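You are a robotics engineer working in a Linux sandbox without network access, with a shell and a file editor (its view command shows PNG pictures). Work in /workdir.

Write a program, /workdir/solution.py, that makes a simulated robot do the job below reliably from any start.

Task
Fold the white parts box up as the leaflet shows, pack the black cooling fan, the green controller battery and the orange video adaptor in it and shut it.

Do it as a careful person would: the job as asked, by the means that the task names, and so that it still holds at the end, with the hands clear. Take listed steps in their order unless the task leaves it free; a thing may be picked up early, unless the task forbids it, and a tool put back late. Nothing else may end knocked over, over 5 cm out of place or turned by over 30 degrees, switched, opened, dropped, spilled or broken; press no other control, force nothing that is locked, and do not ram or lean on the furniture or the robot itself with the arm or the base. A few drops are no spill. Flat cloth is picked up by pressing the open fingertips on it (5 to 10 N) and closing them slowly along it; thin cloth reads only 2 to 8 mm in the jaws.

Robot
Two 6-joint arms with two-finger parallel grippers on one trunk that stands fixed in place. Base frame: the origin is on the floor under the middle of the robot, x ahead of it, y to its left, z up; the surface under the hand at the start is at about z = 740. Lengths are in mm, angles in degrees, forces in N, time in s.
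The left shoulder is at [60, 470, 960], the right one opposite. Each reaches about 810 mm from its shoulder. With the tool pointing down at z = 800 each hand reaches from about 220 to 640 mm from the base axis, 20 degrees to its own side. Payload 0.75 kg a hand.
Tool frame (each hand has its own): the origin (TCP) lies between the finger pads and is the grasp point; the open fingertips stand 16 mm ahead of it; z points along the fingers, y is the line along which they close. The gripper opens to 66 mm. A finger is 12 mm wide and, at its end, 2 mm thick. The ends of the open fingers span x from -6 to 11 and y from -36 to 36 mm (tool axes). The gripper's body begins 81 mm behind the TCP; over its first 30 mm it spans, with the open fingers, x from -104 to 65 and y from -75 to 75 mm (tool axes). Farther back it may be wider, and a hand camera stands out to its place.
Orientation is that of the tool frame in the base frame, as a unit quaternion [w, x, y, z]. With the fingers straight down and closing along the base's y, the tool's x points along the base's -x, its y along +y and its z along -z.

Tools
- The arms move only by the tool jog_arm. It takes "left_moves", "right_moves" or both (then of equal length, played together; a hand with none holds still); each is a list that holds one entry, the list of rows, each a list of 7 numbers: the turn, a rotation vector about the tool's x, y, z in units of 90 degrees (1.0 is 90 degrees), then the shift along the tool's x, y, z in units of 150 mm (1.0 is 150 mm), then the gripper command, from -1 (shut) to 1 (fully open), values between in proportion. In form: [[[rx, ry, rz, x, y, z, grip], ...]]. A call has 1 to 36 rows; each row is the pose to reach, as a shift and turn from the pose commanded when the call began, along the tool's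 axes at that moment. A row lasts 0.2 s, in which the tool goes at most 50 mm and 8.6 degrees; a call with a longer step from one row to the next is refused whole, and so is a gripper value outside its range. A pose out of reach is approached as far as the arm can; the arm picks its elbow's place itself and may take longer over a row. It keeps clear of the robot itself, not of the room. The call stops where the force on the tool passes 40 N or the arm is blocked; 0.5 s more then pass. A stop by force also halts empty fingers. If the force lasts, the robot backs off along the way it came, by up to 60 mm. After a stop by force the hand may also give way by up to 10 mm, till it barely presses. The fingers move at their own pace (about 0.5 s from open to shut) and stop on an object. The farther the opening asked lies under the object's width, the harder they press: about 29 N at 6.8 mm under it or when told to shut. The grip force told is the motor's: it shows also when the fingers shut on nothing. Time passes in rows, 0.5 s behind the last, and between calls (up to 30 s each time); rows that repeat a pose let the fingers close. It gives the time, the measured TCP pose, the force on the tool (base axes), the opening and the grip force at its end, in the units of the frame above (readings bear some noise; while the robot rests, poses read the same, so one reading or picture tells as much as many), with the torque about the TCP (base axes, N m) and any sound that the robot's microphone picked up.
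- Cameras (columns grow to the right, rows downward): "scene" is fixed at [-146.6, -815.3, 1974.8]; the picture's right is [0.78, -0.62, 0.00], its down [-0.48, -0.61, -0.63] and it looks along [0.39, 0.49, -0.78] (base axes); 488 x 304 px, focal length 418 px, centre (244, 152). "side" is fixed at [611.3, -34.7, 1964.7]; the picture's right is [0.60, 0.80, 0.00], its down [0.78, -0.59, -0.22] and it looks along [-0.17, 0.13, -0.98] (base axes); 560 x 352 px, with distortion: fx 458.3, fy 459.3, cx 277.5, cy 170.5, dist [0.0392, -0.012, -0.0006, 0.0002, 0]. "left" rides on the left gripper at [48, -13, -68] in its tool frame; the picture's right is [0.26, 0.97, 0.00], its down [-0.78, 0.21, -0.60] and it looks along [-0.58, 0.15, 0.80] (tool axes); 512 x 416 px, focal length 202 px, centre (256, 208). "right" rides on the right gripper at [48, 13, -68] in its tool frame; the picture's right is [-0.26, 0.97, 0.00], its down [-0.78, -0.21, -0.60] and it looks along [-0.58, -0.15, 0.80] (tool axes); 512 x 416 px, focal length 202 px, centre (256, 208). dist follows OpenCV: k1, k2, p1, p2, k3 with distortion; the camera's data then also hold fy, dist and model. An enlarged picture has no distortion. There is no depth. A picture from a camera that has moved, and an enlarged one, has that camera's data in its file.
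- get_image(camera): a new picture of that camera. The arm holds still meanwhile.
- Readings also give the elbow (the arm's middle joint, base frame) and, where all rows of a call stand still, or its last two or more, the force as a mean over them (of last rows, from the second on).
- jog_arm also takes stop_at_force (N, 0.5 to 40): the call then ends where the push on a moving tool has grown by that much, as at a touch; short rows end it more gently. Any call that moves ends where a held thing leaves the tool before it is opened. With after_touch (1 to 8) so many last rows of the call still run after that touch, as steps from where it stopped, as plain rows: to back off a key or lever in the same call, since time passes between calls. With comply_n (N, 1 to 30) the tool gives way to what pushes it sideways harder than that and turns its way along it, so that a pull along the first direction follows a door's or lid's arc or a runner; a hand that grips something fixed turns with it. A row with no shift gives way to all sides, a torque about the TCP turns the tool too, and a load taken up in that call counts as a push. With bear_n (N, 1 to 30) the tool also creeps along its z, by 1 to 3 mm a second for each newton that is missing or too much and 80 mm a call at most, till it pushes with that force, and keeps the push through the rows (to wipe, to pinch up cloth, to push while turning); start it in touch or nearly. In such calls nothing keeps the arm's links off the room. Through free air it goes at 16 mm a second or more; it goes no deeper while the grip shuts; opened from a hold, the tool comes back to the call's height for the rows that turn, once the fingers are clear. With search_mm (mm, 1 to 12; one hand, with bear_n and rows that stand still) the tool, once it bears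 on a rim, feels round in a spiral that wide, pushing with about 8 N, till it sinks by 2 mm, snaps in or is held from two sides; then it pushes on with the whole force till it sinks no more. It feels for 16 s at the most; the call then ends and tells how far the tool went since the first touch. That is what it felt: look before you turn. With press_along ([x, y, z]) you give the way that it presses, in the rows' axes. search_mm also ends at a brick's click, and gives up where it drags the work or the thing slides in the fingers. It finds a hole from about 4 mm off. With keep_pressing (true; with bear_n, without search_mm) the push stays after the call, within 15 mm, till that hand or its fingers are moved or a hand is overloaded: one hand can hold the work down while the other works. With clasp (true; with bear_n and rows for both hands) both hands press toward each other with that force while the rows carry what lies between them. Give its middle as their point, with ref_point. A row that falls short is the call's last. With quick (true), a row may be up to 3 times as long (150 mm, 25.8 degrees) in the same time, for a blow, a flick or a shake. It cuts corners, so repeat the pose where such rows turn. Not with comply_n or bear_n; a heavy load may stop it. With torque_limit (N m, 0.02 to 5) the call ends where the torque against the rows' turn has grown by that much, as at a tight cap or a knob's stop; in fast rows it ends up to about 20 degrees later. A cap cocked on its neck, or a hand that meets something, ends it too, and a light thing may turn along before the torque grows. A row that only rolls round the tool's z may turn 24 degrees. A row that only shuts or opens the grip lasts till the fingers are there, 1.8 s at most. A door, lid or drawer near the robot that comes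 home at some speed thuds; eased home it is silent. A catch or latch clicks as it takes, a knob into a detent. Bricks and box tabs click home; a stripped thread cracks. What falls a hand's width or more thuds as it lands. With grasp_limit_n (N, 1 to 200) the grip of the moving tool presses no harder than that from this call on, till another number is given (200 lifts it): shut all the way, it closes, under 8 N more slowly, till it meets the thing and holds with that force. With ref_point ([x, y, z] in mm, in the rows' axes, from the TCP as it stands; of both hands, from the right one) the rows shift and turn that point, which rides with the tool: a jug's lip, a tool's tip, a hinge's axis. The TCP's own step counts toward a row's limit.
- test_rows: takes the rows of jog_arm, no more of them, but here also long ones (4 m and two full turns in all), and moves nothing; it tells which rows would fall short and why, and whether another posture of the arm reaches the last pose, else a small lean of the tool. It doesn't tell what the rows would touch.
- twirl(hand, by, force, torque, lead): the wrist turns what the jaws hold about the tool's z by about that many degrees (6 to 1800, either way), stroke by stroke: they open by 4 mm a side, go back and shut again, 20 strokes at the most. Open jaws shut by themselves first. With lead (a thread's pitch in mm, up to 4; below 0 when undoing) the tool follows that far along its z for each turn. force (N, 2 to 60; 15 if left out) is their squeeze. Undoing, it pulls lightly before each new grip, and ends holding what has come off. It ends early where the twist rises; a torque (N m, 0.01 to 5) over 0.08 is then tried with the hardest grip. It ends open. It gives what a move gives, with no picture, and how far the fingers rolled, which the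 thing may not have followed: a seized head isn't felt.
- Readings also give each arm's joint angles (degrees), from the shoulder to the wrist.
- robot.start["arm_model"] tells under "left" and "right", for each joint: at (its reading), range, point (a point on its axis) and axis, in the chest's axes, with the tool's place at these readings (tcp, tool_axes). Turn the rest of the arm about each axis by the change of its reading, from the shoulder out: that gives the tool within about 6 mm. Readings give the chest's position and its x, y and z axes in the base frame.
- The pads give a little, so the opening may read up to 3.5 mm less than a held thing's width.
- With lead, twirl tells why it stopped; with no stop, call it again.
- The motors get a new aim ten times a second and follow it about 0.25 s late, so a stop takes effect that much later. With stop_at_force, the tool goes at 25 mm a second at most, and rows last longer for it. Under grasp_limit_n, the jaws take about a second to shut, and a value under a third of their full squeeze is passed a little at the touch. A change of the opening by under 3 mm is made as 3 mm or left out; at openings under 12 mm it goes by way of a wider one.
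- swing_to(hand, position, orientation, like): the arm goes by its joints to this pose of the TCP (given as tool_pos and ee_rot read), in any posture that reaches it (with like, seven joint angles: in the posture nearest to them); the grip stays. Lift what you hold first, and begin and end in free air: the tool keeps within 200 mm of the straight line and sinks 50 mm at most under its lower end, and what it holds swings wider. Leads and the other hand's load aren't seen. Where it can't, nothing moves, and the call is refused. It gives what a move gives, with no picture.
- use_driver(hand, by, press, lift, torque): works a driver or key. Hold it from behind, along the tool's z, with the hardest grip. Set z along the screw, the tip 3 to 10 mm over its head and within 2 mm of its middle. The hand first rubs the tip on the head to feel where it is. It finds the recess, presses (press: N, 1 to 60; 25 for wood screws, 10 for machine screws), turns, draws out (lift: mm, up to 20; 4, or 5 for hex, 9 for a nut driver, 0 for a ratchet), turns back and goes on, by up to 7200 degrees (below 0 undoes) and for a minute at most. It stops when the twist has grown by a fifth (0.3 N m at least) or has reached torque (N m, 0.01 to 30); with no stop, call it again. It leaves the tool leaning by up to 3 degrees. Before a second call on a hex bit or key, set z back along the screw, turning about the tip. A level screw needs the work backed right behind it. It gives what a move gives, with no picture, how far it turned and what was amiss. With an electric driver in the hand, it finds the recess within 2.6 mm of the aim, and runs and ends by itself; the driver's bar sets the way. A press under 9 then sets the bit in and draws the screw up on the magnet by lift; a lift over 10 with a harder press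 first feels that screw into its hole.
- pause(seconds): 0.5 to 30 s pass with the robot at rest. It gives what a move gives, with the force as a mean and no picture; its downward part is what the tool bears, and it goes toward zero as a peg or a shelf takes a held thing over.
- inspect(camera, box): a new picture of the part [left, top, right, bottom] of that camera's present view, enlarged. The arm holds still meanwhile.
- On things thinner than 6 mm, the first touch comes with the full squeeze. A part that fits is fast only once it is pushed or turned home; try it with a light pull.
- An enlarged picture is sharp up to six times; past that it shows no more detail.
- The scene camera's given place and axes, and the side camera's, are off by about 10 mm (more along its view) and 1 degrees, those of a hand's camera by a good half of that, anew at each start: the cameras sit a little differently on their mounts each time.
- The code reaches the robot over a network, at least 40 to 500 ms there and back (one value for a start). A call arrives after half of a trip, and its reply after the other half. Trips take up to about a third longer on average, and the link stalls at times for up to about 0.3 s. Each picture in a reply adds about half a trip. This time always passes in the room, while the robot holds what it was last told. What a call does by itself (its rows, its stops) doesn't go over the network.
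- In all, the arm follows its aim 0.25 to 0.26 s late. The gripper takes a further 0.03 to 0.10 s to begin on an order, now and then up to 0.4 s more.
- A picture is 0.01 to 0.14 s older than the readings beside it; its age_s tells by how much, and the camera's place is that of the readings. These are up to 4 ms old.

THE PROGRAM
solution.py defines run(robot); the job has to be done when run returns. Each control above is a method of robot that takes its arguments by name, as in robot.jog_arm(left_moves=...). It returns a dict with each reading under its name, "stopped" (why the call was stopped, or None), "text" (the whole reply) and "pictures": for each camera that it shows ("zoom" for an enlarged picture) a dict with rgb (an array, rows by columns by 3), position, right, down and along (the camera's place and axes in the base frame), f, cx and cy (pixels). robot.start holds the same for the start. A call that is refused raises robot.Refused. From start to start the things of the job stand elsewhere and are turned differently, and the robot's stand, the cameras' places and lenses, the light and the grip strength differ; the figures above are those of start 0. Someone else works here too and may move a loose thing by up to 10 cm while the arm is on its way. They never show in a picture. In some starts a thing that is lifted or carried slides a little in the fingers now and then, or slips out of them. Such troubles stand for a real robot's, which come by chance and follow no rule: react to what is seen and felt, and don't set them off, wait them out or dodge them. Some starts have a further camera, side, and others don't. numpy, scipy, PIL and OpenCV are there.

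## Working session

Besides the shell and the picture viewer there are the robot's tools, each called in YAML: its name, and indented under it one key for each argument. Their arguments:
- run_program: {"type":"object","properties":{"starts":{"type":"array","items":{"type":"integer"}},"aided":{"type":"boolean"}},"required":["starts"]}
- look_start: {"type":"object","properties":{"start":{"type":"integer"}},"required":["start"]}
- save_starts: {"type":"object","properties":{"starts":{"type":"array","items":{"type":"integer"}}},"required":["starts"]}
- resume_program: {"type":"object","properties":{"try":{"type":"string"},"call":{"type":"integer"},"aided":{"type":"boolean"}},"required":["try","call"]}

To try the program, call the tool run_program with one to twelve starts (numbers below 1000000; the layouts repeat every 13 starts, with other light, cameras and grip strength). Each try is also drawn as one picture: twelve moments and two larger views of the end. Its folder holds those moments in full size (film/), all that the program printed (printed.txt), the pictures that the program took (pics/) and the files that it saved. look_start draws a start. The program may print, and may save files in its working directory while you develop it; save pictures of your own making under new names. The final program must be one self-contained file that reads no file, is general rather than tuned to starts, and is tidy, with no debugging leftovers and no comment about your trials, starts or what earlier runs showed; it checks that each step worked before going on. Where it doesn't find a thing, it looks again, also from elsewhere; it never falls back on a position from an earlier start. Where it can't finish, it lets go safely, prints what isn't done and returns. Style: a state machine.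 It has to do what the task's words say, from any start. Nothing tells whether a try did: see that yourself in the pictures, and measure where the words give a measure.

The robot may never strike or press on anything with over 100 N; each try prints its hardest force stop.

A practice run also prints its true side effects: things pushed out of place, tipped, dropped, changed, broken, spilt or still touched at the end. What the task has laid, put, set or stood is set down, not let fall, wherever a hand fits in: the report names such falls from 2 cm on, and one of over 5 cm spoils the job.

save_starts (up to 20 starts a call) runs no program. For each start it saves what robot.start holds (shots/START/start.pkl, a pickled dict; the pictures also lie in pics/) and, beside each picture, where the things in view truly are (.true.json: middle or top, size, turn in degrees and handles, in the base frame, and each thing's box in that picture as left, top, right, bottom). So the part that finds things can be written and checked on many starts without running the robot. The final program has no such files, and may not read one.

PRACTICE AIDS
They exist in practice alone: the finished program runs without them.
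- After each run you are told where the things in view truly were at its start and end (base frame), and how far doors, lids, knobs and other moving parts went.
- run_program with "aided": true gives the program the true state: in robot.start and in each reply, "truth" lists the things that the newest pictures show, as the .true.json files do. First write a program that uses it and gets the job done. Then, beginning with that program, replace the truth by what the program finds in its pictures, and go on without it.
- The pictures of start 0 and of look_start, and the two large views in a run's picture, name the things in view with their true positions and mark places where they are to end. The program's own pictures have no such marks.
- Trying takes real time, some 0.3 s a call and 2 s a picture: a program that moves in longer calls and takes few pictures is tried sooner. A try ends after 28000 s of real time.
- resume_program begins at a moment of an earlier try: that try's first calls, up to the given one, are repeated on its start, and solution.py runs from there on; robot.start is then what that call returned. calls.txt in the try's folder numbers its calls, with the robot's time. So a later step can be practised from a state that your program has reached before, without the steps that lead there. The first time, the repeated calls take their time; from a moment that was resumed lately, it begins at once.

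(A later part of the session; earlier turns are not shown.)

run_program:
  starts: [0,1,2,4,9]
  aided: true

```text
start 0: the program ran to its end; ended at 1707 s after 688 calls; force stops 0; side effects: none; picture: runs/083_start0/film.png
truly, at the start (base frame, mm): white parts box middle [420.0, 224.0, 741.0], turned 10.0 degrees; black cooling fan middle [400.0, -43.0, 748.0], turned 25.0 degrees; white parts box inside top [420.0, 226.0, 743.0], turned 10.0 degrees; green controller battery middle [548.0, 32.0, 748.0], turned -80.0 degrees; orange video adaptor middle [495.0, -71.0, 748.0], turned 175.0 degrees; white parts box left side middle [312.0, 206.0, 741.0], turned to 0.0 degrees (shut 90.0, open 0.0); white parts box left back ear middle [296.0, 303.0, 741.0], turned to 0.0 degrees (shut 90.0, open 0.0); white parts box back wall middle [403.0, 322.0, 741.0], turned to -0.0 degrees (shut 90.0, open 0.0); white parts box left front ear middle [330.0, 106.0, 741.0], turned to -0.0 degrees (shut 90.0, open 0.0); white parts box front wall middle [437.0, 126.0, 741.0], turned to -0.0 degrees (shut 90.0, open 0.0); white parts box wall top middle [441.0, 101.0, 741.0], turned to -0.0 degrees (shut 90.0, open 0.0); white parts box inner wall middle [445.0, 76.0, 741.0], turned to 0.0 degrees (shut 90.0, open 0.0); white parts box right side middle [528.0, 242.0, 741.0], turned to 0.0 degrees (shut 90.0, open 0.0); white parts box left lid wing middle [289.0, 401.0, 741.0], turned to 0.0 degrees (shut 90.0, open 0.0); white parts box lid middle [387.0, 415.0, 741.0], turned to 0.0 degrees (shut 90.0, open 0.0); white parts box right back ear middle [511.0, 340.0, 741.0], turned to 0.0 degrees (shut 90.0, open 0.0)
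truly, at the end (base frame, mm): white parts box middle [319.0, 90.0, 742.0], turned 1.0 degrees; black cooling fan middle [389.0, -74.0, 748.0], turned 25.0 degrees; white parts box inside top [319.0, 91.0, 743.0], turned 1.0 degrees; green controller battery middle [330.0, -100.0, 748.0], turned -81.0 degrees; orange video adaptor middle [495.0, -71.0, 748.0], turned 175.0 degrees; white parts box lid flap middle [314.0, 367.0, 754.0], turned to 44.8 degrees (shut 90.0, open 0.0); red test plug middle [445.0, -312.0, 745.0], turned 90.0 degrees; green test plug middle [415.0, -288.0, 745.0], turned 90.0 degrees; white parts box right lid wing middle [399.0, 287.0, 759.0], turned to 84.9 degrees (shut 90.0, open 0.0); white parts box left lid wing middle [231.0, 284.0, 758.0], turned to 80.8 degrees (shut 90.0, open 0.0); white parts box lid middle [316.0, 283.0, 741.0], turned to 0.0 degrees (shut 90.0, open 0.0); yellow test plug middle [475.0, -304.0, 745.0], turned 90.0 degrees; white test plug middle [505.0, -296.0, 745.0], turned 90.0 degrees; black test plug middle [535.0, -288.0, 745.0], turned 90.0 degrees; blue test plug middle [565.0, -312.0, 745.0], turned 90.0 degrees; orange test plug middle [595.0, -304.0, 745.0], turned 90.0 degrees
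truly, parts that move: white parts box left side turns from 90 (shut) to 0 (open) degrees: 0 at the start, 0 to 136.8 on the way, 88.6 at the end; white parts box left back ear turns from 90 (shut) to 0 (open) degrees: 0 at the start, -4.8 to 145.4 on the way, 83 at the end; white parts box back wall turns from 90 (shut) to 0 (open) degrees: -0 at the start, -1.3 to 0.2 on the way, -0 at the end; white parts box left front ear turns from 90 (shut) to 0 (open) degrees: -0 at the start, -4.8 to 129.1 on the way, 89.6 at the end; white parts box front wall turns from 90 (shut) to 0 (open) degrees: -0 at the start, -0.2 to 90.8 on the way, 89.5 at the end; white parts box wall top turns from 90 (shut) to 0 (open) degrees: -0 at the start, -0.4 to 87.6 on the way, 78.5 at the end; white parts box inner wall turns from 90 (shut) to 0 (open) degrees: 0 at the start, 0 to 107.8 on the way, 100.4 at the end; white parts box right side turns from 90 (shut) to 0 (open) degrees: 0 at the start, 0 to 138 on the way, 88.6 at the end
Not done: stopped while folding the back wall up: raising the back wall did not work in 5 tries

start 1: the program ran to its end; ended at 1174 s after 419 calls; force stops 0; side effects: none; picture: runs/083_start1/film.png
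truly, at the start (base frame, mm): white parts box middle [445.0, 85.0, 741.0], turned 8.0 degrees; black cooling fan middle [330.0, -191.0, 748.0], turned -58.0 degrees; white parts box inside top [445.0, 86.0, 743.0], turned 8.0 degrees; green controller battery middle [455.0, -177.0, 748.0], turned 96.0 degrees; orange video adaptor middle [597.0, -122.0, 748.0], turned -104.0 degrees; white parts box left side middle [337.0, 69.0, 741.0], turned to 0.0 degrees (shut 90.0, open 0.0); white parts box left back ear middle [323.0, 167.0, 741.0], turned to 0.0 degrees (shut 90.0, open 0.0); white parts box left front ear middle [351.0, -32.0, 741.0], turned to -0.0 degrees (shut 90.0, open 0.0); white parts box back wall middle [431.0, 183.0, 741.0], turned to -0.0 degrees (shut 90.0, open 0.0); white parts box front wall middle [459.0, -14.0, 741.0], turned to -0.0 degrees (shut 90.0, open 0.0); white parts box wall top middle [463.0, -39.0, 741.0], turned to -0.0 degrees (shut 90.0, open 0.0); white parts box left lid wing middle [319.0, 265.0, 741.0], turned to 0.0 degrees (shut 90.0, open 0.0); white parts box inner wall middle [466.0, -65.0, 741.0], turned to 0.0 degrees (shut 90.0, open 0.0); white parts box lid middle [418.0, 276.0, 741.0], turned to 0.0 degrees (shut 90.0, open 0.0); white parts box right side middle [553.0, 100.0, 741.0], turned to 0.0 degrees (shut 90.0, open 0.0); white parts box right back ear middle [539.0, 198.0, 741.0], turned to 0.0 degrees (shut 90.0, open 0.0)
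truly, at the end (base frame, mm): white parts box middle [533.0, 528.0, 742.0], turned -24.0 degrees; black cooling fan middle [330.0, -191.0, 748.0], turned -58.0 degrees; white parts box inside top [534.0, 530.0, 743.0], turned -24.0 degrees; green controller battery middle [455.0, -177.0, 748.0], turned 96.0 degrees; orange video adaptor middle [362.0, -281.0, 748.0], turned -104.0 degrees; white parts box left front ear middle [440.0, 479.0, 769.0], turned to 69.5 degrees (shut 90.0, open 0.0); white parts box left side middle [450.0, 566.0, 764.0], turned to 76.9 degrees (shut 90.0, open 0.0); white parts box inner wall middle [485.0, 419.0, 786.0], turned to 66.5 degrees (shut 90.0, open 0.0); white parts box wall top middle [484.0, 418.0, 762.0], turned to 9.9 degrees (shut 90.0, open 0.0); white parts box left back ear middle [504.0, 628.0, 769.0], turned to 76.4 degrees (shut 90.0, open 0.0); white parts box front wall middle [494.0, 439.0, 751.0], turned to 24.2 degrees (shut 90.0, open 0.0); red test plug middle [445.0, -362.0, 745.0], turned 90.0 degrees; green test plug middle [415.0, -338.0, 745.0], turned 90.0 degrees; yellow test plug middle [475.0, -354.0, 745.0], turned 90.0 degrees; white parts box right front ear middle [562.0, 429.0, 771.0], turned to 77.4 degrees (shut 90.0, open 0.0); white parts box back wall middle [574.0, 619.0, 742.0], turned to -0.1 degrees (shut 90.0, open 0.0)
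truly, parts that move: white parts box left side turns from 90 (shut) to 0 (open) degrees: 0 at the start, 0 to 133.8 on the way, 76.9 at the end; white parts box left back ear turns from 90 (shut) to 0 (open) degrees: 0 at the start, -1.3 to 135.3 on the way, 76.4 at the end; white parts box left front ear turns from 90 (shut) to 0 (open) degrees: -0 at the start, -1.3 to 137.2 on the way, 69.5 at the end; white parts box back wall turns from 90 (shut) to 0 (open) degrees: -0 at the start, -1.2 to 0.1 on the way, -0.1 at the end; white parts box front wall turns from 90 (shut) to 0 (open) degrees: -0 at the start, -0.6 to 104.4 on the way, 24.2 at the end; white parts box wall top turns from 90 (shut) to 0 (open) degrees: -0 at the start, -0.6 to 23.5 on the way, 9.9 at the end; white parts box left lid wing turns from 90 (shut) to 0 (open) degrees: 0 at the start, 0 to 0.5 on the way, 0.4 at the end; white parts box inner wall turns from 90 (shut) to 0 (open) degrees: 0 at the start, -0.1 to 115.7 on the way, 66.5 at the end
Not done: stopped while folding the front wall up: dev stop

start 2: the program ran to its end; ended at 403 s after 161 calls; force stops 7, the hardest at 40 N; side effects: none; picture: runs/083_start2/film.png
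truly, at the start (base frame, mm): white parts box middle [539.0, 210.0, 741.0], turned 177.0 degrees; black cooling fan middle [321.0, 30.0, 748.0], turned 1.0 degrees; white parts box inside top [539.0, 208.0, 743.0], turned 177.0 degrees; green controller battery middle [417.0, -127.0, 748.0], turned 180.0 degrees; orange video adaptor middle [530.0, -217.0, 748.0], turned 173.0 degrees; white parts box right back ear middle [425.0, 116.0, 741.0], turned to 0.0 degrees (shut 90.0, open 0.0); white parts box right side middle [430.0, 215.0, 741.0], turned to 0.0 degrees (shut 90.0, open 0.0); white parts box right lid wing middle [431.0, 18.0, 741.0], turned to 0.0 degrees (shut 90.0, open 0.0); white parts box right front ear middle [435.0, 316.0, 741.0], turned to -0.0 degrees (shut 90.0, open 0.0); green test plug middle [415.0, -338.0, 745.0], turned 90.0 degrees; white parts box back wall middle [534.0, 110.0, 741.0], turned to -0.0 degrees (shut 90.0, open 0.0); white parts box lid flap middle [526.0, -73.0, 741.0], turned to 0.0 degrees (shut 90.0, open 0.0); red test plug middle [445.0, -362.0, 745.0], turned 90.0 degrees; white parts box lid middle [530.0, 16.0, 741.0], turned to 0.0 degrees (shut 90.0, open 0.0); yellow test plug middle [475.0, -354.0, 745.0], turned 90.0 degrees; white test plug middle [505.0, -346.0, 745.0], turned 90.0 degrees
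truly, at the end (base frame, mm): white parts box middle [510.0, 290.0, 742.0], turned 174.0 degrees; black cooling fan middle [321.0, 30.0, 748.0], turned 1.0 degrees; white parts box inside top [510.0, 288.0, 743.0], turned 174.0 degrees; green controller battery middle [417.0, -127.0, 748.0], turned 180.0 degrees; orange video adaptor middle [530.0, -217.0, 748.0], turned 173.0 degrees; white parts box right front ear middle [412.0, 402.0, 742.0], turned to 0.0 degrees (shut 90.0, open 0.0); red test plug middle [445.0, -362.0, 745.0], turned 90.0 degrees; green test plug middle [415.0, -338.0, 745.0], turned 90.0 degrees; white parts box inner wall middle [526.0, 440.0, 742.0], turned to 0.0 degrees (shut 90.0, open 0.0); yellow test plug middle [475.0, -354.0, 745.0], turned 90.0 degrees; white parts box wall top middle [523.0, 414.0, 741.0], turned to 0.0 degrees (shut 90.0, open 0.0); white parts box right side middle [402.0, 301.0, 742.0], turned to 0.0 degrees (shut 90.0, open 0.0); white parts box front wall middle [520.0, 388.0, 741.0], turned to -0.0 degrees (shut 90.0, open 0.0); white test plug middle [505.0, -346.0, 745.0], turned 90.0 degrees; black test plug middle [535.0, -338.0, 745.0], turned 90.0 degrees; blue test plug middle [565.0, -362.0, 745.0], turned 90.0 degrees
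truly, parts that move: white parts box right back ear turns from 90 (shut) to 0 (open) degrees: 0 at the start, 0 to 0.4 on the way, 0.4 at the end; white parts box right side turns from 90 (shut) to 0 (open) degrees: 0 at the start, 0 to 0 on the way, 0 at the end; white parts box right lid wing turns from 90 (shut) to 0 (open) degrees: 0 at the start, 0 to 0 on the way, 0 at the end; white parts box right front ear turns from 90 (shut) to 0 (open) degrees: -0 at the start, -0 to -0 on the way, 0 at the end; white parts box back wall turns from 90 (shut) to 0 (open) degrees: -0 at the start, -0 to -0 on the way, 0 at the end; white parts box lid flap turns from 90 (shut) to 0 (open) degrees: 0 at the start, -0.1 to 0 on the way, -0.1 at the end; white parts box lid turns from 90 (shut) to 0 (open) degrees: 0 at the start, 0 to 0 on the way, 0 at the end; white parts box inner wall turns from 90 (shut) to 0 (open) degrees: 0 at the start, 0 to 0 on the way, 0 at the end
Not done: stopped while folding the sides up: dev stop

start 4: the program ran to its end; ended at 313 s after 161 calls; force stops 0; side effects: none; picture: runs/083_start4/film.png
truly, at the start (base frame, mm): white parts box middle [379.0, 241.0, 741.0], turned 158.0 degrees; black cooling fan middle [487.0, -197.0, 748.0], turned -34.0 degrees; white parts box inside top [378.0, 239.0, 743.0], turned 158.0 degrees; green controller battery middle [595.0, -99.0, 748.0], turned -70.0 degrees; orange video adaptor middle [350.0, -213.0, 748.0], turned 66.0 degrees; white parts box back wall middle [341.0, 149.0, 741.0], turned to -0.0 degrees (shut 90.0, open 0.0); white parts box lid flap middle [271.0, -21.0, 741.0], turned to 0.0 degrees (shut 90.0, open 0.0); white parts box left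 back ear middle [442.0, 108.0, 741.0], turned to 0.0 degrees (shut 90.0, open 0.0); white parts box left side middle [480.0, 199.0, 741.0], turned to 0.0 degrees (shut 90.0, open 0.0); white parts box right back ear middle [241.0, 191.0, 741.0], turned to 0.0 degrees (shut 90.0, open 0.0); white parts box right side middle [278.0, 283.0, 741.0], turned to 0.0 degrees (shut 90.0, open 0.0); white parts box lid middle [305.0, 62.0, 741.0], turned to 0.0 degrees (shut 90.0, open 0.0); white parts box left lid wing middle [396.0, 22.0, 741.0], turned to 0.0 degrees (shut 90.0, open 0.0); white parts box front wall middle [417.0, 333.0, 741.0], turned to -0.0 degrees (shut 90.0, open 0.0); white parts box left front ear middle [519.0, 293.0, 741.0], turned to -0.0 degrees (shut 90.0, open 0.0); white parts box wall top middle [427.0, 356.0, 741.0], turned to -0.0 degrees (shut 90.0, open 0.0)
truly, at the end (base frame, mm): white parts box middle [379.0, 241.0, 741.0], turned 158.0 degrees; black cooling fan middle [487.0, -197.0, 748.0], turned -34.0 degrees; white parts box inside top [378.0, 239.0, 743.0], turned 158.0 degrees; green controller battery middle [595.0, -99.0, 748.0], turned -70.0 degrees; orange video adaptor middle [350.0, -213.0, 748.0], turned 66.0 degrees; white parts box right front ear middle [317.0, 376.0, 741.0], turned to -0.0 degrees (shut 90.0, open 0.0); green test plug middle [415.0, -388.0, 745.0], turned 90.0 degrees; red test plug middle [445.0, -412.0, 745.0], turned 90.0 degrees; white parts box inner wall middle [437.0, 380.0, 741.0], turned to 0.0 degrees (shut 90.0, open 0.0); white parts box wall top middle [427.0, 356.0, 741.0], turned to -0.0 degrees (shut 90.0, open 0.0); yellow test plug middle [475.0, -404.0, 745.0], turned 90.0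 degrees; white parts box front wall middle [417.0, 333.0, 741.0], turned to -0.0 degrees (shut 90.0, open 0.0); white test plug middle [505.0, -396.0, 745.0], turned 90.0 degrees; white parts box right side middle [278.0, 283.0, 741.0], turned to 0.0 degrees (shut 90.0, open 0.0); black test plug middle [535.0, -388.0, 745.0], turned 90.0 degrees; blue test plug middle [565.0, -412.0, 745.0], turned 90.0 degrees
truly, parts that move: white parts box back wall turns from 90 (shut) to 0 (open) degrees: -0 at the start, -0 to -0 on the way, -0 at the end; white parts box lid flap turns from 90 (shut) to 0 (open) degrees: 0 at the start, 0 to 0 on the way, 0 at the end; white parts box left back ear turns from 90 (shut) to 0 (open) degrees: 0 at the start, 0 to 0 on the way, 0 at the end; white parts box left side turns from 90 (shut) to 0 (open) degrees: 0 at the start, 0 to 0 on the way, 0 at the end; white parts box right back ear turns from 90 (shut) to 0 (open) degrees: 0 at the start, 0 to 0 on the way, 0 at the end; white parts box right side turns from 90 (shut) to 0 (open) degrees: 0 at the start, 0 to 0 on the way, 0 at the end; white parts box lid turns from 90 (shut) to 0 (open) degrees: 0 at the start, 0 to 0 on the way, 0 at the end; white parts box left lid wing turns from 90 (shut) to 0 (open) degrees: 0 at the start, 0 to 0 on the way, 0 at the end
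Not done: stopped while finding the things to pack: finding the battery did not work in 3 tries

start 9: the program ran to its end; ended at 14 s after 7 calls; force stops 0; side effects: none; picture: runs/083_start9/film.png
truly, at the start (base frame, mm): white parts box middle [515.0, 177.0, 741.0], turned 166.0 degrees; black cooling fan middle [688.0, -180.0, 748.0], turned -96.0 degrees; white parts box inside top [515.0, 175.0, 743.0], turned 166.0 degrees; green controller battery middle [473.0, -189.0, 748.0], turned 159.0 degrees; orange video adaptor middle [593.0, -197.0, 748.0], turned 52.0 degrees; white parts box right back ear middle [386.0, 107.0, 741.0], turned to 0.0 degrees (shut 90.0, open 0.0); white parts box right side middle [409.0, 203.0, 741.0], turned to 0.0 degrees (shut 90.0, open 0.0); white parts box right lid wing middle [372.0, 10.0, 741.0], turned to 0.0 degrees (shut 90.0, open 0.0); white parts box back wall middle [492.0, 81.0, 741.0], turned to -0.0 degrees (shut 90.0, open 0.0); white parts box lid middle [469.0, -11.0, 741.0], turned to 0.0 degrees (shut 90.0, open 0.0); white parts box right front ear middle [434.0, 302.0, 741.0], turned to -0.0 degrees (shut 90.0, open 0.0); white parts box lid flap middle [448.0, -98.0, 741.0], turned to 0.0 degrees (shut 90.0, open 0.0); white parts box front wall middle [539.0, 274.0, 741.0], turned to -0.0 degrees (shut 90.0, open 0.0); white parts box left back ear middle [598.0, 55.0, 741.0], turned to 0.0 degrees (shut 90.0, open 0.0); white parts box wall top middle [545.0, 299.0, 741.0], turned to -0.0 degrees (shut 90.0, open 0.0); white parts box left lid wing middle [565.0, -37.0, 741.0], turned to 0.0 degrees (shut 90.0, open 0.0)
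truly, at the end (base frame, mm): white parts box middle [515.0, 177.0, 741.0], turned 166.0 degrees; black cooling fan middle [688.0, -180.0, 748.0], turned -96.0 degrees; white parts box inside top [515.0, 175.0, 743.0], turned 166.0 degrees; green controller battery middle [473.0, -189.0, 748.0], turned 159.0 degrees; orange video adaptor middle [593.0, -197.0, 748.0], turned 52.0 degrees; green test plug middle [465.0, -388.0, 745.0], turned 90.0 degrees; red test plug middle [495.0, -412.0, 745.0], turned 90.0 degrees; yellow test plug middle [525.0, -404.0, 745.0], turned 90.0 degrees; white parts box right front ear middle [434.0, 302.0, 741.0], turned to -0.0 degrees (shut 90.0, open 0.0); white test plug middle [555.0, -396.0, 745.0], turned 90.0 degrees; black test plug middle [585.0, -388.0, 745.0], turned 90.0 degrees; blue test plug middle [615.0, -412.0, 745.0], turned 90.0 degrees; white parts box inner wall middle [551.0, 323.0, 741.0], turned to 0.0 degrees (shut 90.0, open 0.0); white parts box wall top middle [545.0, 299.0, 741.0], turned to -0.0 degrees (shut 90.0, open 0.0); white parts box front wall middle [539.0, 274.0, 741.0], turned to -0.0 degrees (shut 90.0, open 0.0); orange test plug middle [645.0, -404.0, 745.0], turned 90.0 degrees
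truly, parts that move: white parts box right back ear turns from 90 (shut) to 0 (open) degrees: 0 at the start, 0 to 0 on the way, 0 at the end; white parts box right side turns from 90 (shut) to 0 (open) degrees: 0 at the start, 0 to 0 on the way, 0 at the end; white parts box right lid wing turns from 90 (shut) to 0 (open) degrees: 0 at the start, 0 to 0 on the way, 0 at the end; white parts box back wall turns from 90 (shut) to 0 (open) degrees: -0 at the start, -0 to -0 on the way, -0 at the end; white parts box lid turns from 90 (shut) to 0 (open) degrees: 0 at the start, 0 to 0 on the way, 0 at the end; white parts box right front ear turns from 90 (shut) to 0 (open) degrees: -0 at the start, -0 to -0 on the way, -0 at the end; white parts box lid flap turns from 90 (shut) to 0 (open) degrees: 0 at the start, 0 to 0 on the way, 0 at the end; white parts box front wall turns from 90 (shut) to 0 (open) degrees: -0 at the start, -0 to -0 on the way, -0 at the end
Not done: stopped while getting its bearings: finding the flat box did not work in 3 tries
```

```bash
cd /workdir; ls; ls src tmp dev | head -120; wc -l src/*.py; cat tmp/l.sh; cat dev/mk.sh
```

```text
__pycache__
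cal
dev
old
pics
runs
shots
solution.py
src
start0
tmp
dev:
body.py
dry.py
e1.py
e10.py
e11.py
e12.py
e2.py
e3.py
e4.py
e5.py
e6.py
e7.py
e8.py
e9.py
f1.py
f10.py
f11.py
f12.py
f13.py
f14.py
f15.py
f16.py
f2.py
f3.py
f4.py
f5.py
f6.py
f7.py
f8.py
f9.py
g1.py
kin.py
lib.py
mk.sh
model.py
none.py

src:
a_geom.py
b_box.py
c_vision.py
d_arm.py
d_look.py
e_calib.py
f_stage.py
g_fold.py
h_ears.py
i_front.py
j_lid.py
k_pack.py
m_main.py
x_dev.py

tmp:
a.py
b_box_old.py
bd.py
c.py
c_vision_old.py
cal.py
chk.py
dry
dry.py
e.py
ed.py
f0.png
f1.png
f10.png
f11.png
f2.png
f3.png
f4.png
f5.png
f6.png
f7.png
f8.png
f9.png
fing.py
fr.py
fr2.py
g_fold_old.py
g_fold_v2.py
geo.py
i_front_onearm.py
k.py
l.sh
last.sh
log.txt
m.png
m2.png
mont.py
off.py
ov.png
ov.py
pnp.py
rec.pkl
rect.py
rect0.png
soft.py
soft2.py
survey.pkl
survey.py
t.py
t1.py
t10.py
t11.py
t2.py
t3.py
t4.py
t5.py
t6.py
t7.py
t8.py
t9.py
tab.py
top.py
v.py
   160 src/a_geom.py
   195 src/b_box.py
   278 src/c_vision.py
   294 src/d_arm.py
    89 src/d_look.py
   112 src/e_calib.py
   238 src/f_stage.py
   222 src/g_fold.py
    65 src/h_ears.py
   146 src/i_front.py
   132 src/j_lid.py
   180 src/k_pack.py
   172 src/m_main.py
   112 src/x_dev.py
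  2395 total
#!/bin/bash
# l.sh [grep pattern] : logs of the newest run (all its starts)
cd /workdir; n=${N:-$(ls runs | tail -1 | cut -d_ -f1)}; for d in runs/${n}_start${S:-*}; do echo "== $d"; grep -E -- "${1:-.}" $d/log.txt | tail -${T:-200} | sed -e 's/  */ /g; s/\[ /[/g' | cut -c1-${W:-260}; tail -3 $d/printed.txt | cut -c1-300; done
#!/bin/bash
cd /workdir; cat src/[a-x]_*.py "$@" > solution.py; python3 -m py_compile solution.py
```

```bash
cd /workdir; cat src/a_geom.py src/b_box.py
```

```text
import collections
import contextlib
import copy
import itertools
import re

import cv2
import numpy as np
from scipy.ndimage import map_coordinates
from scipy.optimize import least_squares
from scipy.spatial.transform import Rotation

# ---------------------------------------------------------------- geometry (mm, degrees, N)

X, Y, Z = np.eye(3)
TABLE = 740.0


def vec(*values):
    return np.array(values, float)


def unit(v):
    v = np.asarray(v, float)
    return v / np.linalg.norm(v, axis=-1, keepdims=True)


def sin(angle):
    return np.sin(np.radians(angle))


def cos(angle):
    return np.cos(np.radians(angle))


def wrap(angle, period=360.0):
    return (angle + period / 2) % period - period / 2


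def rot(axis, angle):
    x, y, z = unit(axis)
    k = np.array([[0, -z, y], [z, 0, -x], [-y, x, 0]])
    return np.eye(3) + sin(angle) * k + (1 - cos(angle)) * (k @ k)


def rotvec(R):
    return np.degrees(Rotation.from_matrix(R).as_rotvec())


def from_rotvec(v):
    return Rotation.from_rotvec(np.radians(v)).as_matrix()


def from_quat(q):
    return Rotation.from_quat([q[1], q[2], q[3], q[0]]).as_matrix()


def to_quat(R):
    return np.roll(Rotation.from_matrix(R).as_quat(), 1).tolist()


def orthonormal(M):
    u, _, vt = np.linalg.svd(M)
    return u @ vt


def frame(z, y):
    """The axes of a tool whose fingers point along z and close along y."""
    z = unit(z)
    y = unit(y - z * np.dot(y, z))
    return np.column_stack([np.cross(y, z), y, z])


class Failed(Exception):
    """A step did not work."""


class Stopped(Failed):
    """The robot ended a move because it met too much force."""


class Unreachable(Failed):
    """The arm cannot get there; nothing has moved."""


class Hopeless(Failed):
    """A step has failed too often."""


class Chain:
    """Kinematics of one arm, from the robot's own model of it."""
    JOINTS = [0, 1, 3, 4, 5, 6]

    def __init__(self, model, chest):
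        self.zero = np.array(model['at'], float)[self.JOINTS]
        self.range = np.array(model['range'], float)[self.JOINTS]
        self.points = np.array(model['point'])[self.JOINTS] + chest
        self.axes = unit(np.array(model['axis'])[self.JOINTS])
        self.tcp = np.array(model['tcp']) + chest
        self.tool = orthonormal(np.array(model['tool_axes']).T)
        self.offsets, self.upright = np.zeros(6), self.links(np.zeros(6))

    def corrected(self, error):
        """The arm as it truly is. error: joint offsets, shift and turn of the base, shift and turn of the tool."""
        new, turn, shoulder = copy.copy(self), from_rotvec(error[9:12]), self.points[1]
        new.zero, new.offsets = self.zero - error[:6], error[:6]
        new.points = (self.points - shoulder) @ turn.T + shoulder + error[6:9]
        new.axes = self.axes @ turn.T
        new.tcp = turn @ (self.tcp + self.tool @ error[12:15] - shoulder) + shoulder + error[6:9]
        new.tool = turn @ self.tool @ from_rotvec(error[15:18])
        return new

    def links(self, q):
        """The tool's pose, and the place and axis of each joint."""
        R, t, points, axes = np.eye(3), np.zeros(3), [], []
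        for point, axis, angle in zip(self.points, self.axes, q - self.zero):
            points.append(R @ point + t)
            axes.append(R @ axis)
            turn = rot(axis, angle)
            t, R = t + R @ (point - turn @ point), R @ turn
        return R @ self.tcp + t, R @ self.tool, np.array(points), np.array(axes)

    def pose(self, q):
        return self.links(q)[:2]

    def solve(self, p, R, q):
        """The joint angles near q for a pose, and by how much they miss it."""
        q = np.array(q, float)
        for _ in range(40):
            here, axes_here, points, axes = self.links(q)
            miss = np.r_[p - here, 3 * rotvec(R @ axes_here.T)]
            if np.abs(miss).max() < 0.01:
                break
            J = np.vstack([np.radians(np.cross(axes, here - points).T), 3 * axes.T])
            step = np.linalg.solve(J.T @ J + 1e-3 * np.eye(6), J.T @ miss)
            q += step * min(1, 15 / np.abs(step).max())
        return q, np.abs(miss).max()

    def estimate(self, p, R, longest=np.inf):
        """Nearly the joint angles for each of many poses, with the elbow up (nan where the wrist would be too far
        from the shoulder)."""
        tcp, tool, joints, axes = self.upright
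        upper = joints[2] - joints[1]
        a, b = np.linalg.norm(upper), np.linalg.norm(joints[4] - joints[2])
        wrist = p - np.linalg.norm(tcp - joints[4]) * R[..., 2] - joints[1]
        span = np.linalg.norm(wrist, axis=-1)
        heading, lean = np.arctan2(wrist[..., 1], wrist[..., 0]), np.arccos(wrist[..., 2] / span)
        shoulder = lean - np.arccos(np.clip((a * a + span ** 2 - b * b) / (2 * a * span), -1, 1))
        shoulder -= np.arctan2(upper[0], upper[2])
        forearm = lean + np.arccos(np.clip((b * b + span ** 2 - a * a) / (2 * b * span), -1, 1))
        turn = Rotation.from_euler('ZY', np.c_[heading.ravel(), forearm.ravel()]).as_matrix()
        M = (turn.transpose(0, 2, 1) @ R.reshape(-1, 3, 3) @ tool.T).reshape(R.shape)
        q = np.stack([heading, shoulder, forearm - shoulder, np.arctan2(M[..., 1, 2], M[..., 0, 2]),
                      np.arccos(np.clip(M[..., 2, 2], -1, 1)), np.arctan2(M[..., 2, 1], -M[..., 2, 0])], -1)
        q = wrap(np.degrees(q) * np.sign(axes.sum(1)) - self.offsets)
        return np.where(span[..., None] < min(a + b, longest), q, np.nan)

    def margin(self, q):
        return np.nan_to_num(np.minimum(q - self.range[:, 0], self.range[:, 1] - q).min(-1), nan=-90)


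# ---------------------------------------------------------------- the box

CARD = 2.8


def mirrored(outline):
    return [(-u, v) for u, v in reversed(outline)]


def symmetric(outline):
    return outline + mirrored(outline)


SIDE = [(86.5, -73.2), (131, -73.2), (131, 73.2), (86.5, 73.2)]
FRONT_EAR = [(89, -73.2), (89, -131.3), (119, -131.3), (129, -113), (129, -73.2)]
BACK_EAR = [(129, 73.2), (129, 106.5), (118, 125.6), (89, 125.6), (89, 73.2)]
WING = [(81.7, 129), (91, 133.5), (100, 142), (110, 155), (118.8, 169), (118.8, 244), (81.7, 257.3)]
SLOT = [(29.7, -72.5), (29.7, -67.5), (66.5, -67.5), (66.5, -72.5)]

# The flat blank in the floor's axes (u across, v toward the lid).
# name: the panel it hangs on, the middle of the crease, the way from there onto it, the outline
PANELS = {
    'floor': (None, (0, 0), (0, 1), symmetric([(86.5, -76.6), (86.5, 76.6)])),
    'side+': ('floor', (86.5, 0), (1, 0), SIDE),
    'side-': ('floor', (-86.5, 0), (-1, 0), mirrored(SIDE)),
    'front ear+': ('side+', (109, -73.2), (0, -1), FRONT_EAR),
    'front ear-': ('side-', (-109, -73.2), (0, -1), mirrored(FRONT_EAR)),
    'back ear+': ('side+', (109, 73.2), (0, 1), BACK_EAR),
    'back ear-': ('side-', (-109, 73.2), (0, 1), mirrored(BACK_EAR)),
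    'front': ('floor', (0, -76.6), (0, -1), symmetric([(86.5, -121.7), (86.5, -76.6)])),
    'top': ('front', (0, -121.7), (0, -1), symmetric([(83.5, -128.4), (83.5, -121.7)])),
    'inner': ('top', (0, -128.4), (0, -1),
              symmetric([(31, -171), (31.5, -174), (64, -174), (64.5, -171), (80.4, -171), (83.5, -128.4)])),
    'back': ('floor', (0, 76.6), (0, 1), symmetric([(86, 76.6), (86, 121.7)])),
    'lid': ('back', (0, 121.7), (0, 1), symmetric([(81.7, 121.7), (81.7, 264.8)])),
    'wing+': ('lid', (81.7, 203), (1, 0), WING),
    'wing-': ('lid', (-81.7, 203), (-1, 0), mirrored(WING)),
    'flap': ('lid', (0, 264.8), (0, 1), symmetric([(77, 264.8), (65.5, 301.3)])),
}


def ancestry(name):
    return [name] + ancestry(PANELS[name][0]) if name else []


def outline_samples(name, step=4.0):
    """Points along a panel's outline: place, outward normal, and whether the card is cut there."""
    shapes = [np.float32(panel[3]) for panel in PANELS.values()]
    _, crease, way, outline = PANELS[name]
    rows = []
    for loop in [outline] + ([SLOT, mirrored(SLOT)] if name == 'floor' else []):
        for a, b in zip(np.array(loop, float), np.roll(loop, -1, axis=0)):
            normal, count = unit(b - a)[::-1] * (1, -1), int(np.linalg.norm(b - a) // step)
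            for point in a + (b - a) * (np.arange(count)[:, None] + 0.5) / count:
                beyond = tuple(map(float, point + normal / 2))
                cut = loop is not outline or not any(cv2.pointPolygonTest(s, beyond, False) > 0 for s in shapes)
                if cut or abs(np.dot(point - crease, way)) < 0.1:
                    rows.append([*point, CARD / 2, *normal, 0, cut])
    rows = np.array(rows)
    return rows[:, :3], rows[:, 3:6], rows[:, 6] > 0


def convex(outline):
    """The outward normals of an outline's convex hull, and how far out each side lies."""
    hull = cv2.convexHull(np.float32(outline))[:, 0]
    normals = unit(np.roll(hull, -1, axis=0) - hull)[:, ::-1] * (1, -1)
    return normals, (hull * normals).sum(1)


SAMPLES = {name: outline_samples(name) for name in PANELS}
HULLS = {name: convex(panel[3]) for name, panel in PANELS.items()}
CREASES = list(PANELS)[1:]
CARRIED = {name: [other for other in PANELS if name in ancestry(other)] for name in PANELS}


class Box:
    """Where the box lies and how far each crease is folded."""

    def __init__(self, x, y, yaw):
        self.middle, self.yaw = vec(x, y, TABLE), yaw
        self.angle = {name: 0.0 for name in PANELS}

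    @property
    def axes(self):
        return rot(Z, self.yaw)

    @property
    def place(self):
        return vec(*self.middle[:2], self.yaw)

    def at(self, u, v, height=0.0):
        return self.middle + self.axes @ (u, v, height)

    def local(self, point):
        return (point - self.middle) @ self.axes

    def placed(self, x, y, yaw):
        new = Box(x, y, yaw)
        new.angle = dict(self.angle)
        return new

    def folded(self, name):
        """A crease's angle. The two creases of the wall's narrow top count as one, the inner wall's."""
        return self.angle[name] + self.angle['top'] * (name == 'inner')

    def fold(self, name, angle):
        self.angle.update({'top': angle / 2, 'inner': angle / 2} if name == 'inner' else {name: angle})

    def frames(self):
        """For each panel, the turn and shift that take its flat coordinates into the room."""
        frames = {'floor': (self.axes, self.middle)}
        for name, (parent, crease, way, _) in list(PANELS.items())[1:]:
            turn, pivot = rot(np.cross((*way, 0), Z), self.angle[name]), vec(*crease, CARD / 2)
            R, t = frames[parent]
            frames[name] = R @ turn, R @ (pivot - turn @ pivot) + t
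        return frames

    def spheres(self):
        """The box's outlines as spheres, to keep clear of."""
        points = np.vstack([SAMPLES[name][0][::4] @ R.T + t for name, (R, t) in self.frames().items()])
        return np.c_[points, np.full(len(points), 6.0)]

    def hides(self, eye, points):
        """Which of the points the card hides from the eye."""
        hidden = np.zeros(len(points), bool)
        for name, (R, t) in self.frames().items():
            start, ends = (eye - t) @ R - Z * CARD / 2, (points - t) @ R - Z * CARD / 2
            behind = ends[:, 2] * np.sign(start[2]) < -0.6 * CARD
            hits = start[:2] + (ends[behind] - start)[:, :2] * (start[2] / (start[2] - ends[behind, 2:]))
            hidden[behind] |= (hits @ HULLS[name][0].T - HULLS[name][1]).max(1) < 1.5
        return hidden

    def edges(self, eye, names=PANELS):
        """The edges of these panels that show from the eye: points, tangents, the way to the darker side, whether
        that way is certain, and the panel of each."""
        parts, frames = [], self.frames()
        for name in names:
            (points, normals, cut), (R, t) = SAMPLES[name], frames[name]
            points, normals = points @ R.T + t, normals @ R.T
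            inside = np.sign(R[:, 2] @ (eye - points[0]))
            face, bend = R[:, 2] * inside, np.tan(np.radians(min(self.angle[name], 100) / 2))
            rim_shows = cut & (((eye - points) * normals).sum(1) > 0)
            on_table = cut & (points[:, 2] < TABLE + 2 * CARD) & (abs(face[2]) > 0.98)
            tangents, panel = np.cross(face, normals), np.full(len(cut), name, object)
            near = points + (face - normals * ~cut[:, None] * bend * max(inside, -0.4)) * CARD / 2
            columns = near, tangents, np.where(rim_shows[:, None], normals - face, normals), rim_shows | on_table, panel
            parts.append([column[cut | (self.angle[name] > 35)] for column in columns])
            wide = rim_shows & ((unit(eye - points) * normals).sum(1) > 0.45) & (points[:, 2] > TABLE + 2 * CARD)
            columns = points - face * CARD / 2, tangents, face + 0 * normals, wide, panel
            parts.append([column[wide] for column in columns])
        columns = [np.concatenate(column) for column in zip(*parts)]
        shown = ~self.hides(eye, columns[0])
        return [column[shown] for column in columns]

    def turning(self, points, owners):
        """For each crease: how far these points, which lie on those panels, move for a degree of folding."""
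        frames, moves = self.frames(), []
        for name in CREASES:
            (_, crease, way, _), (R, t) = PANELS[name], frames[PANELS[name][0]]
            swing = np.cross(R @ np.cross((*way, 0), Z), points - (R @ (*crease, CARD / 2) + t))
            moves.append(np.radians(swing) * np.isin(owners, CARRIED[name])[:, None])
        return np.array(moves)


# ---------------------------------------------------------------- the things to pack

HEIGHT = 16.0
THINGS = {  # name: length, width, place in the box (u, v), the most that the hand may lean there
    'battery': (54, 34, (-37, 31), 30),
    'adaptor': (52, 32, (37, 31), 30),
    'fan': (50, 50, (0, -29), 20),
}


class Item:
    """A thing to pack, with its length along the yaw."""

    def __init__(self, name, x, y, yaw, floor=0.0):
        self.name, self.middle, self.yaw = name, vec(x, y, TABLE + floor), yaw
        self.length, self.width, self.slot, self.most_lean = THINGS[name]
        self.symmetry = 90 if self.length == self.width else 180

    def corners(self):
        half = vec(self.length, self.width) / 2
        points = [(*((half - cut) * signs), z) for signs in itertools.product((-1, 1), repeat=2)
                  for cut in ((0, 2.5), (2.5, 0)) for z in (0, HEIGHT)]
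        return self.middle + points @ rot(Z, self.yaw).T

    def spheres(self):
        spots = itertools.product(*(np.linspace(8 - size / 2, size / 2 - 8, 4) for size in (self.length, self.width)))
        return np.array([(*(self.middle + rot(Z, self.yaw) @ (*spot, HEIGHT / 2)), 9.0) for spot in spots])

    def inside(self, box):
        return bool(np.all(np.abs(box.local(self.middle)[:2]) < (75, 62)))
```

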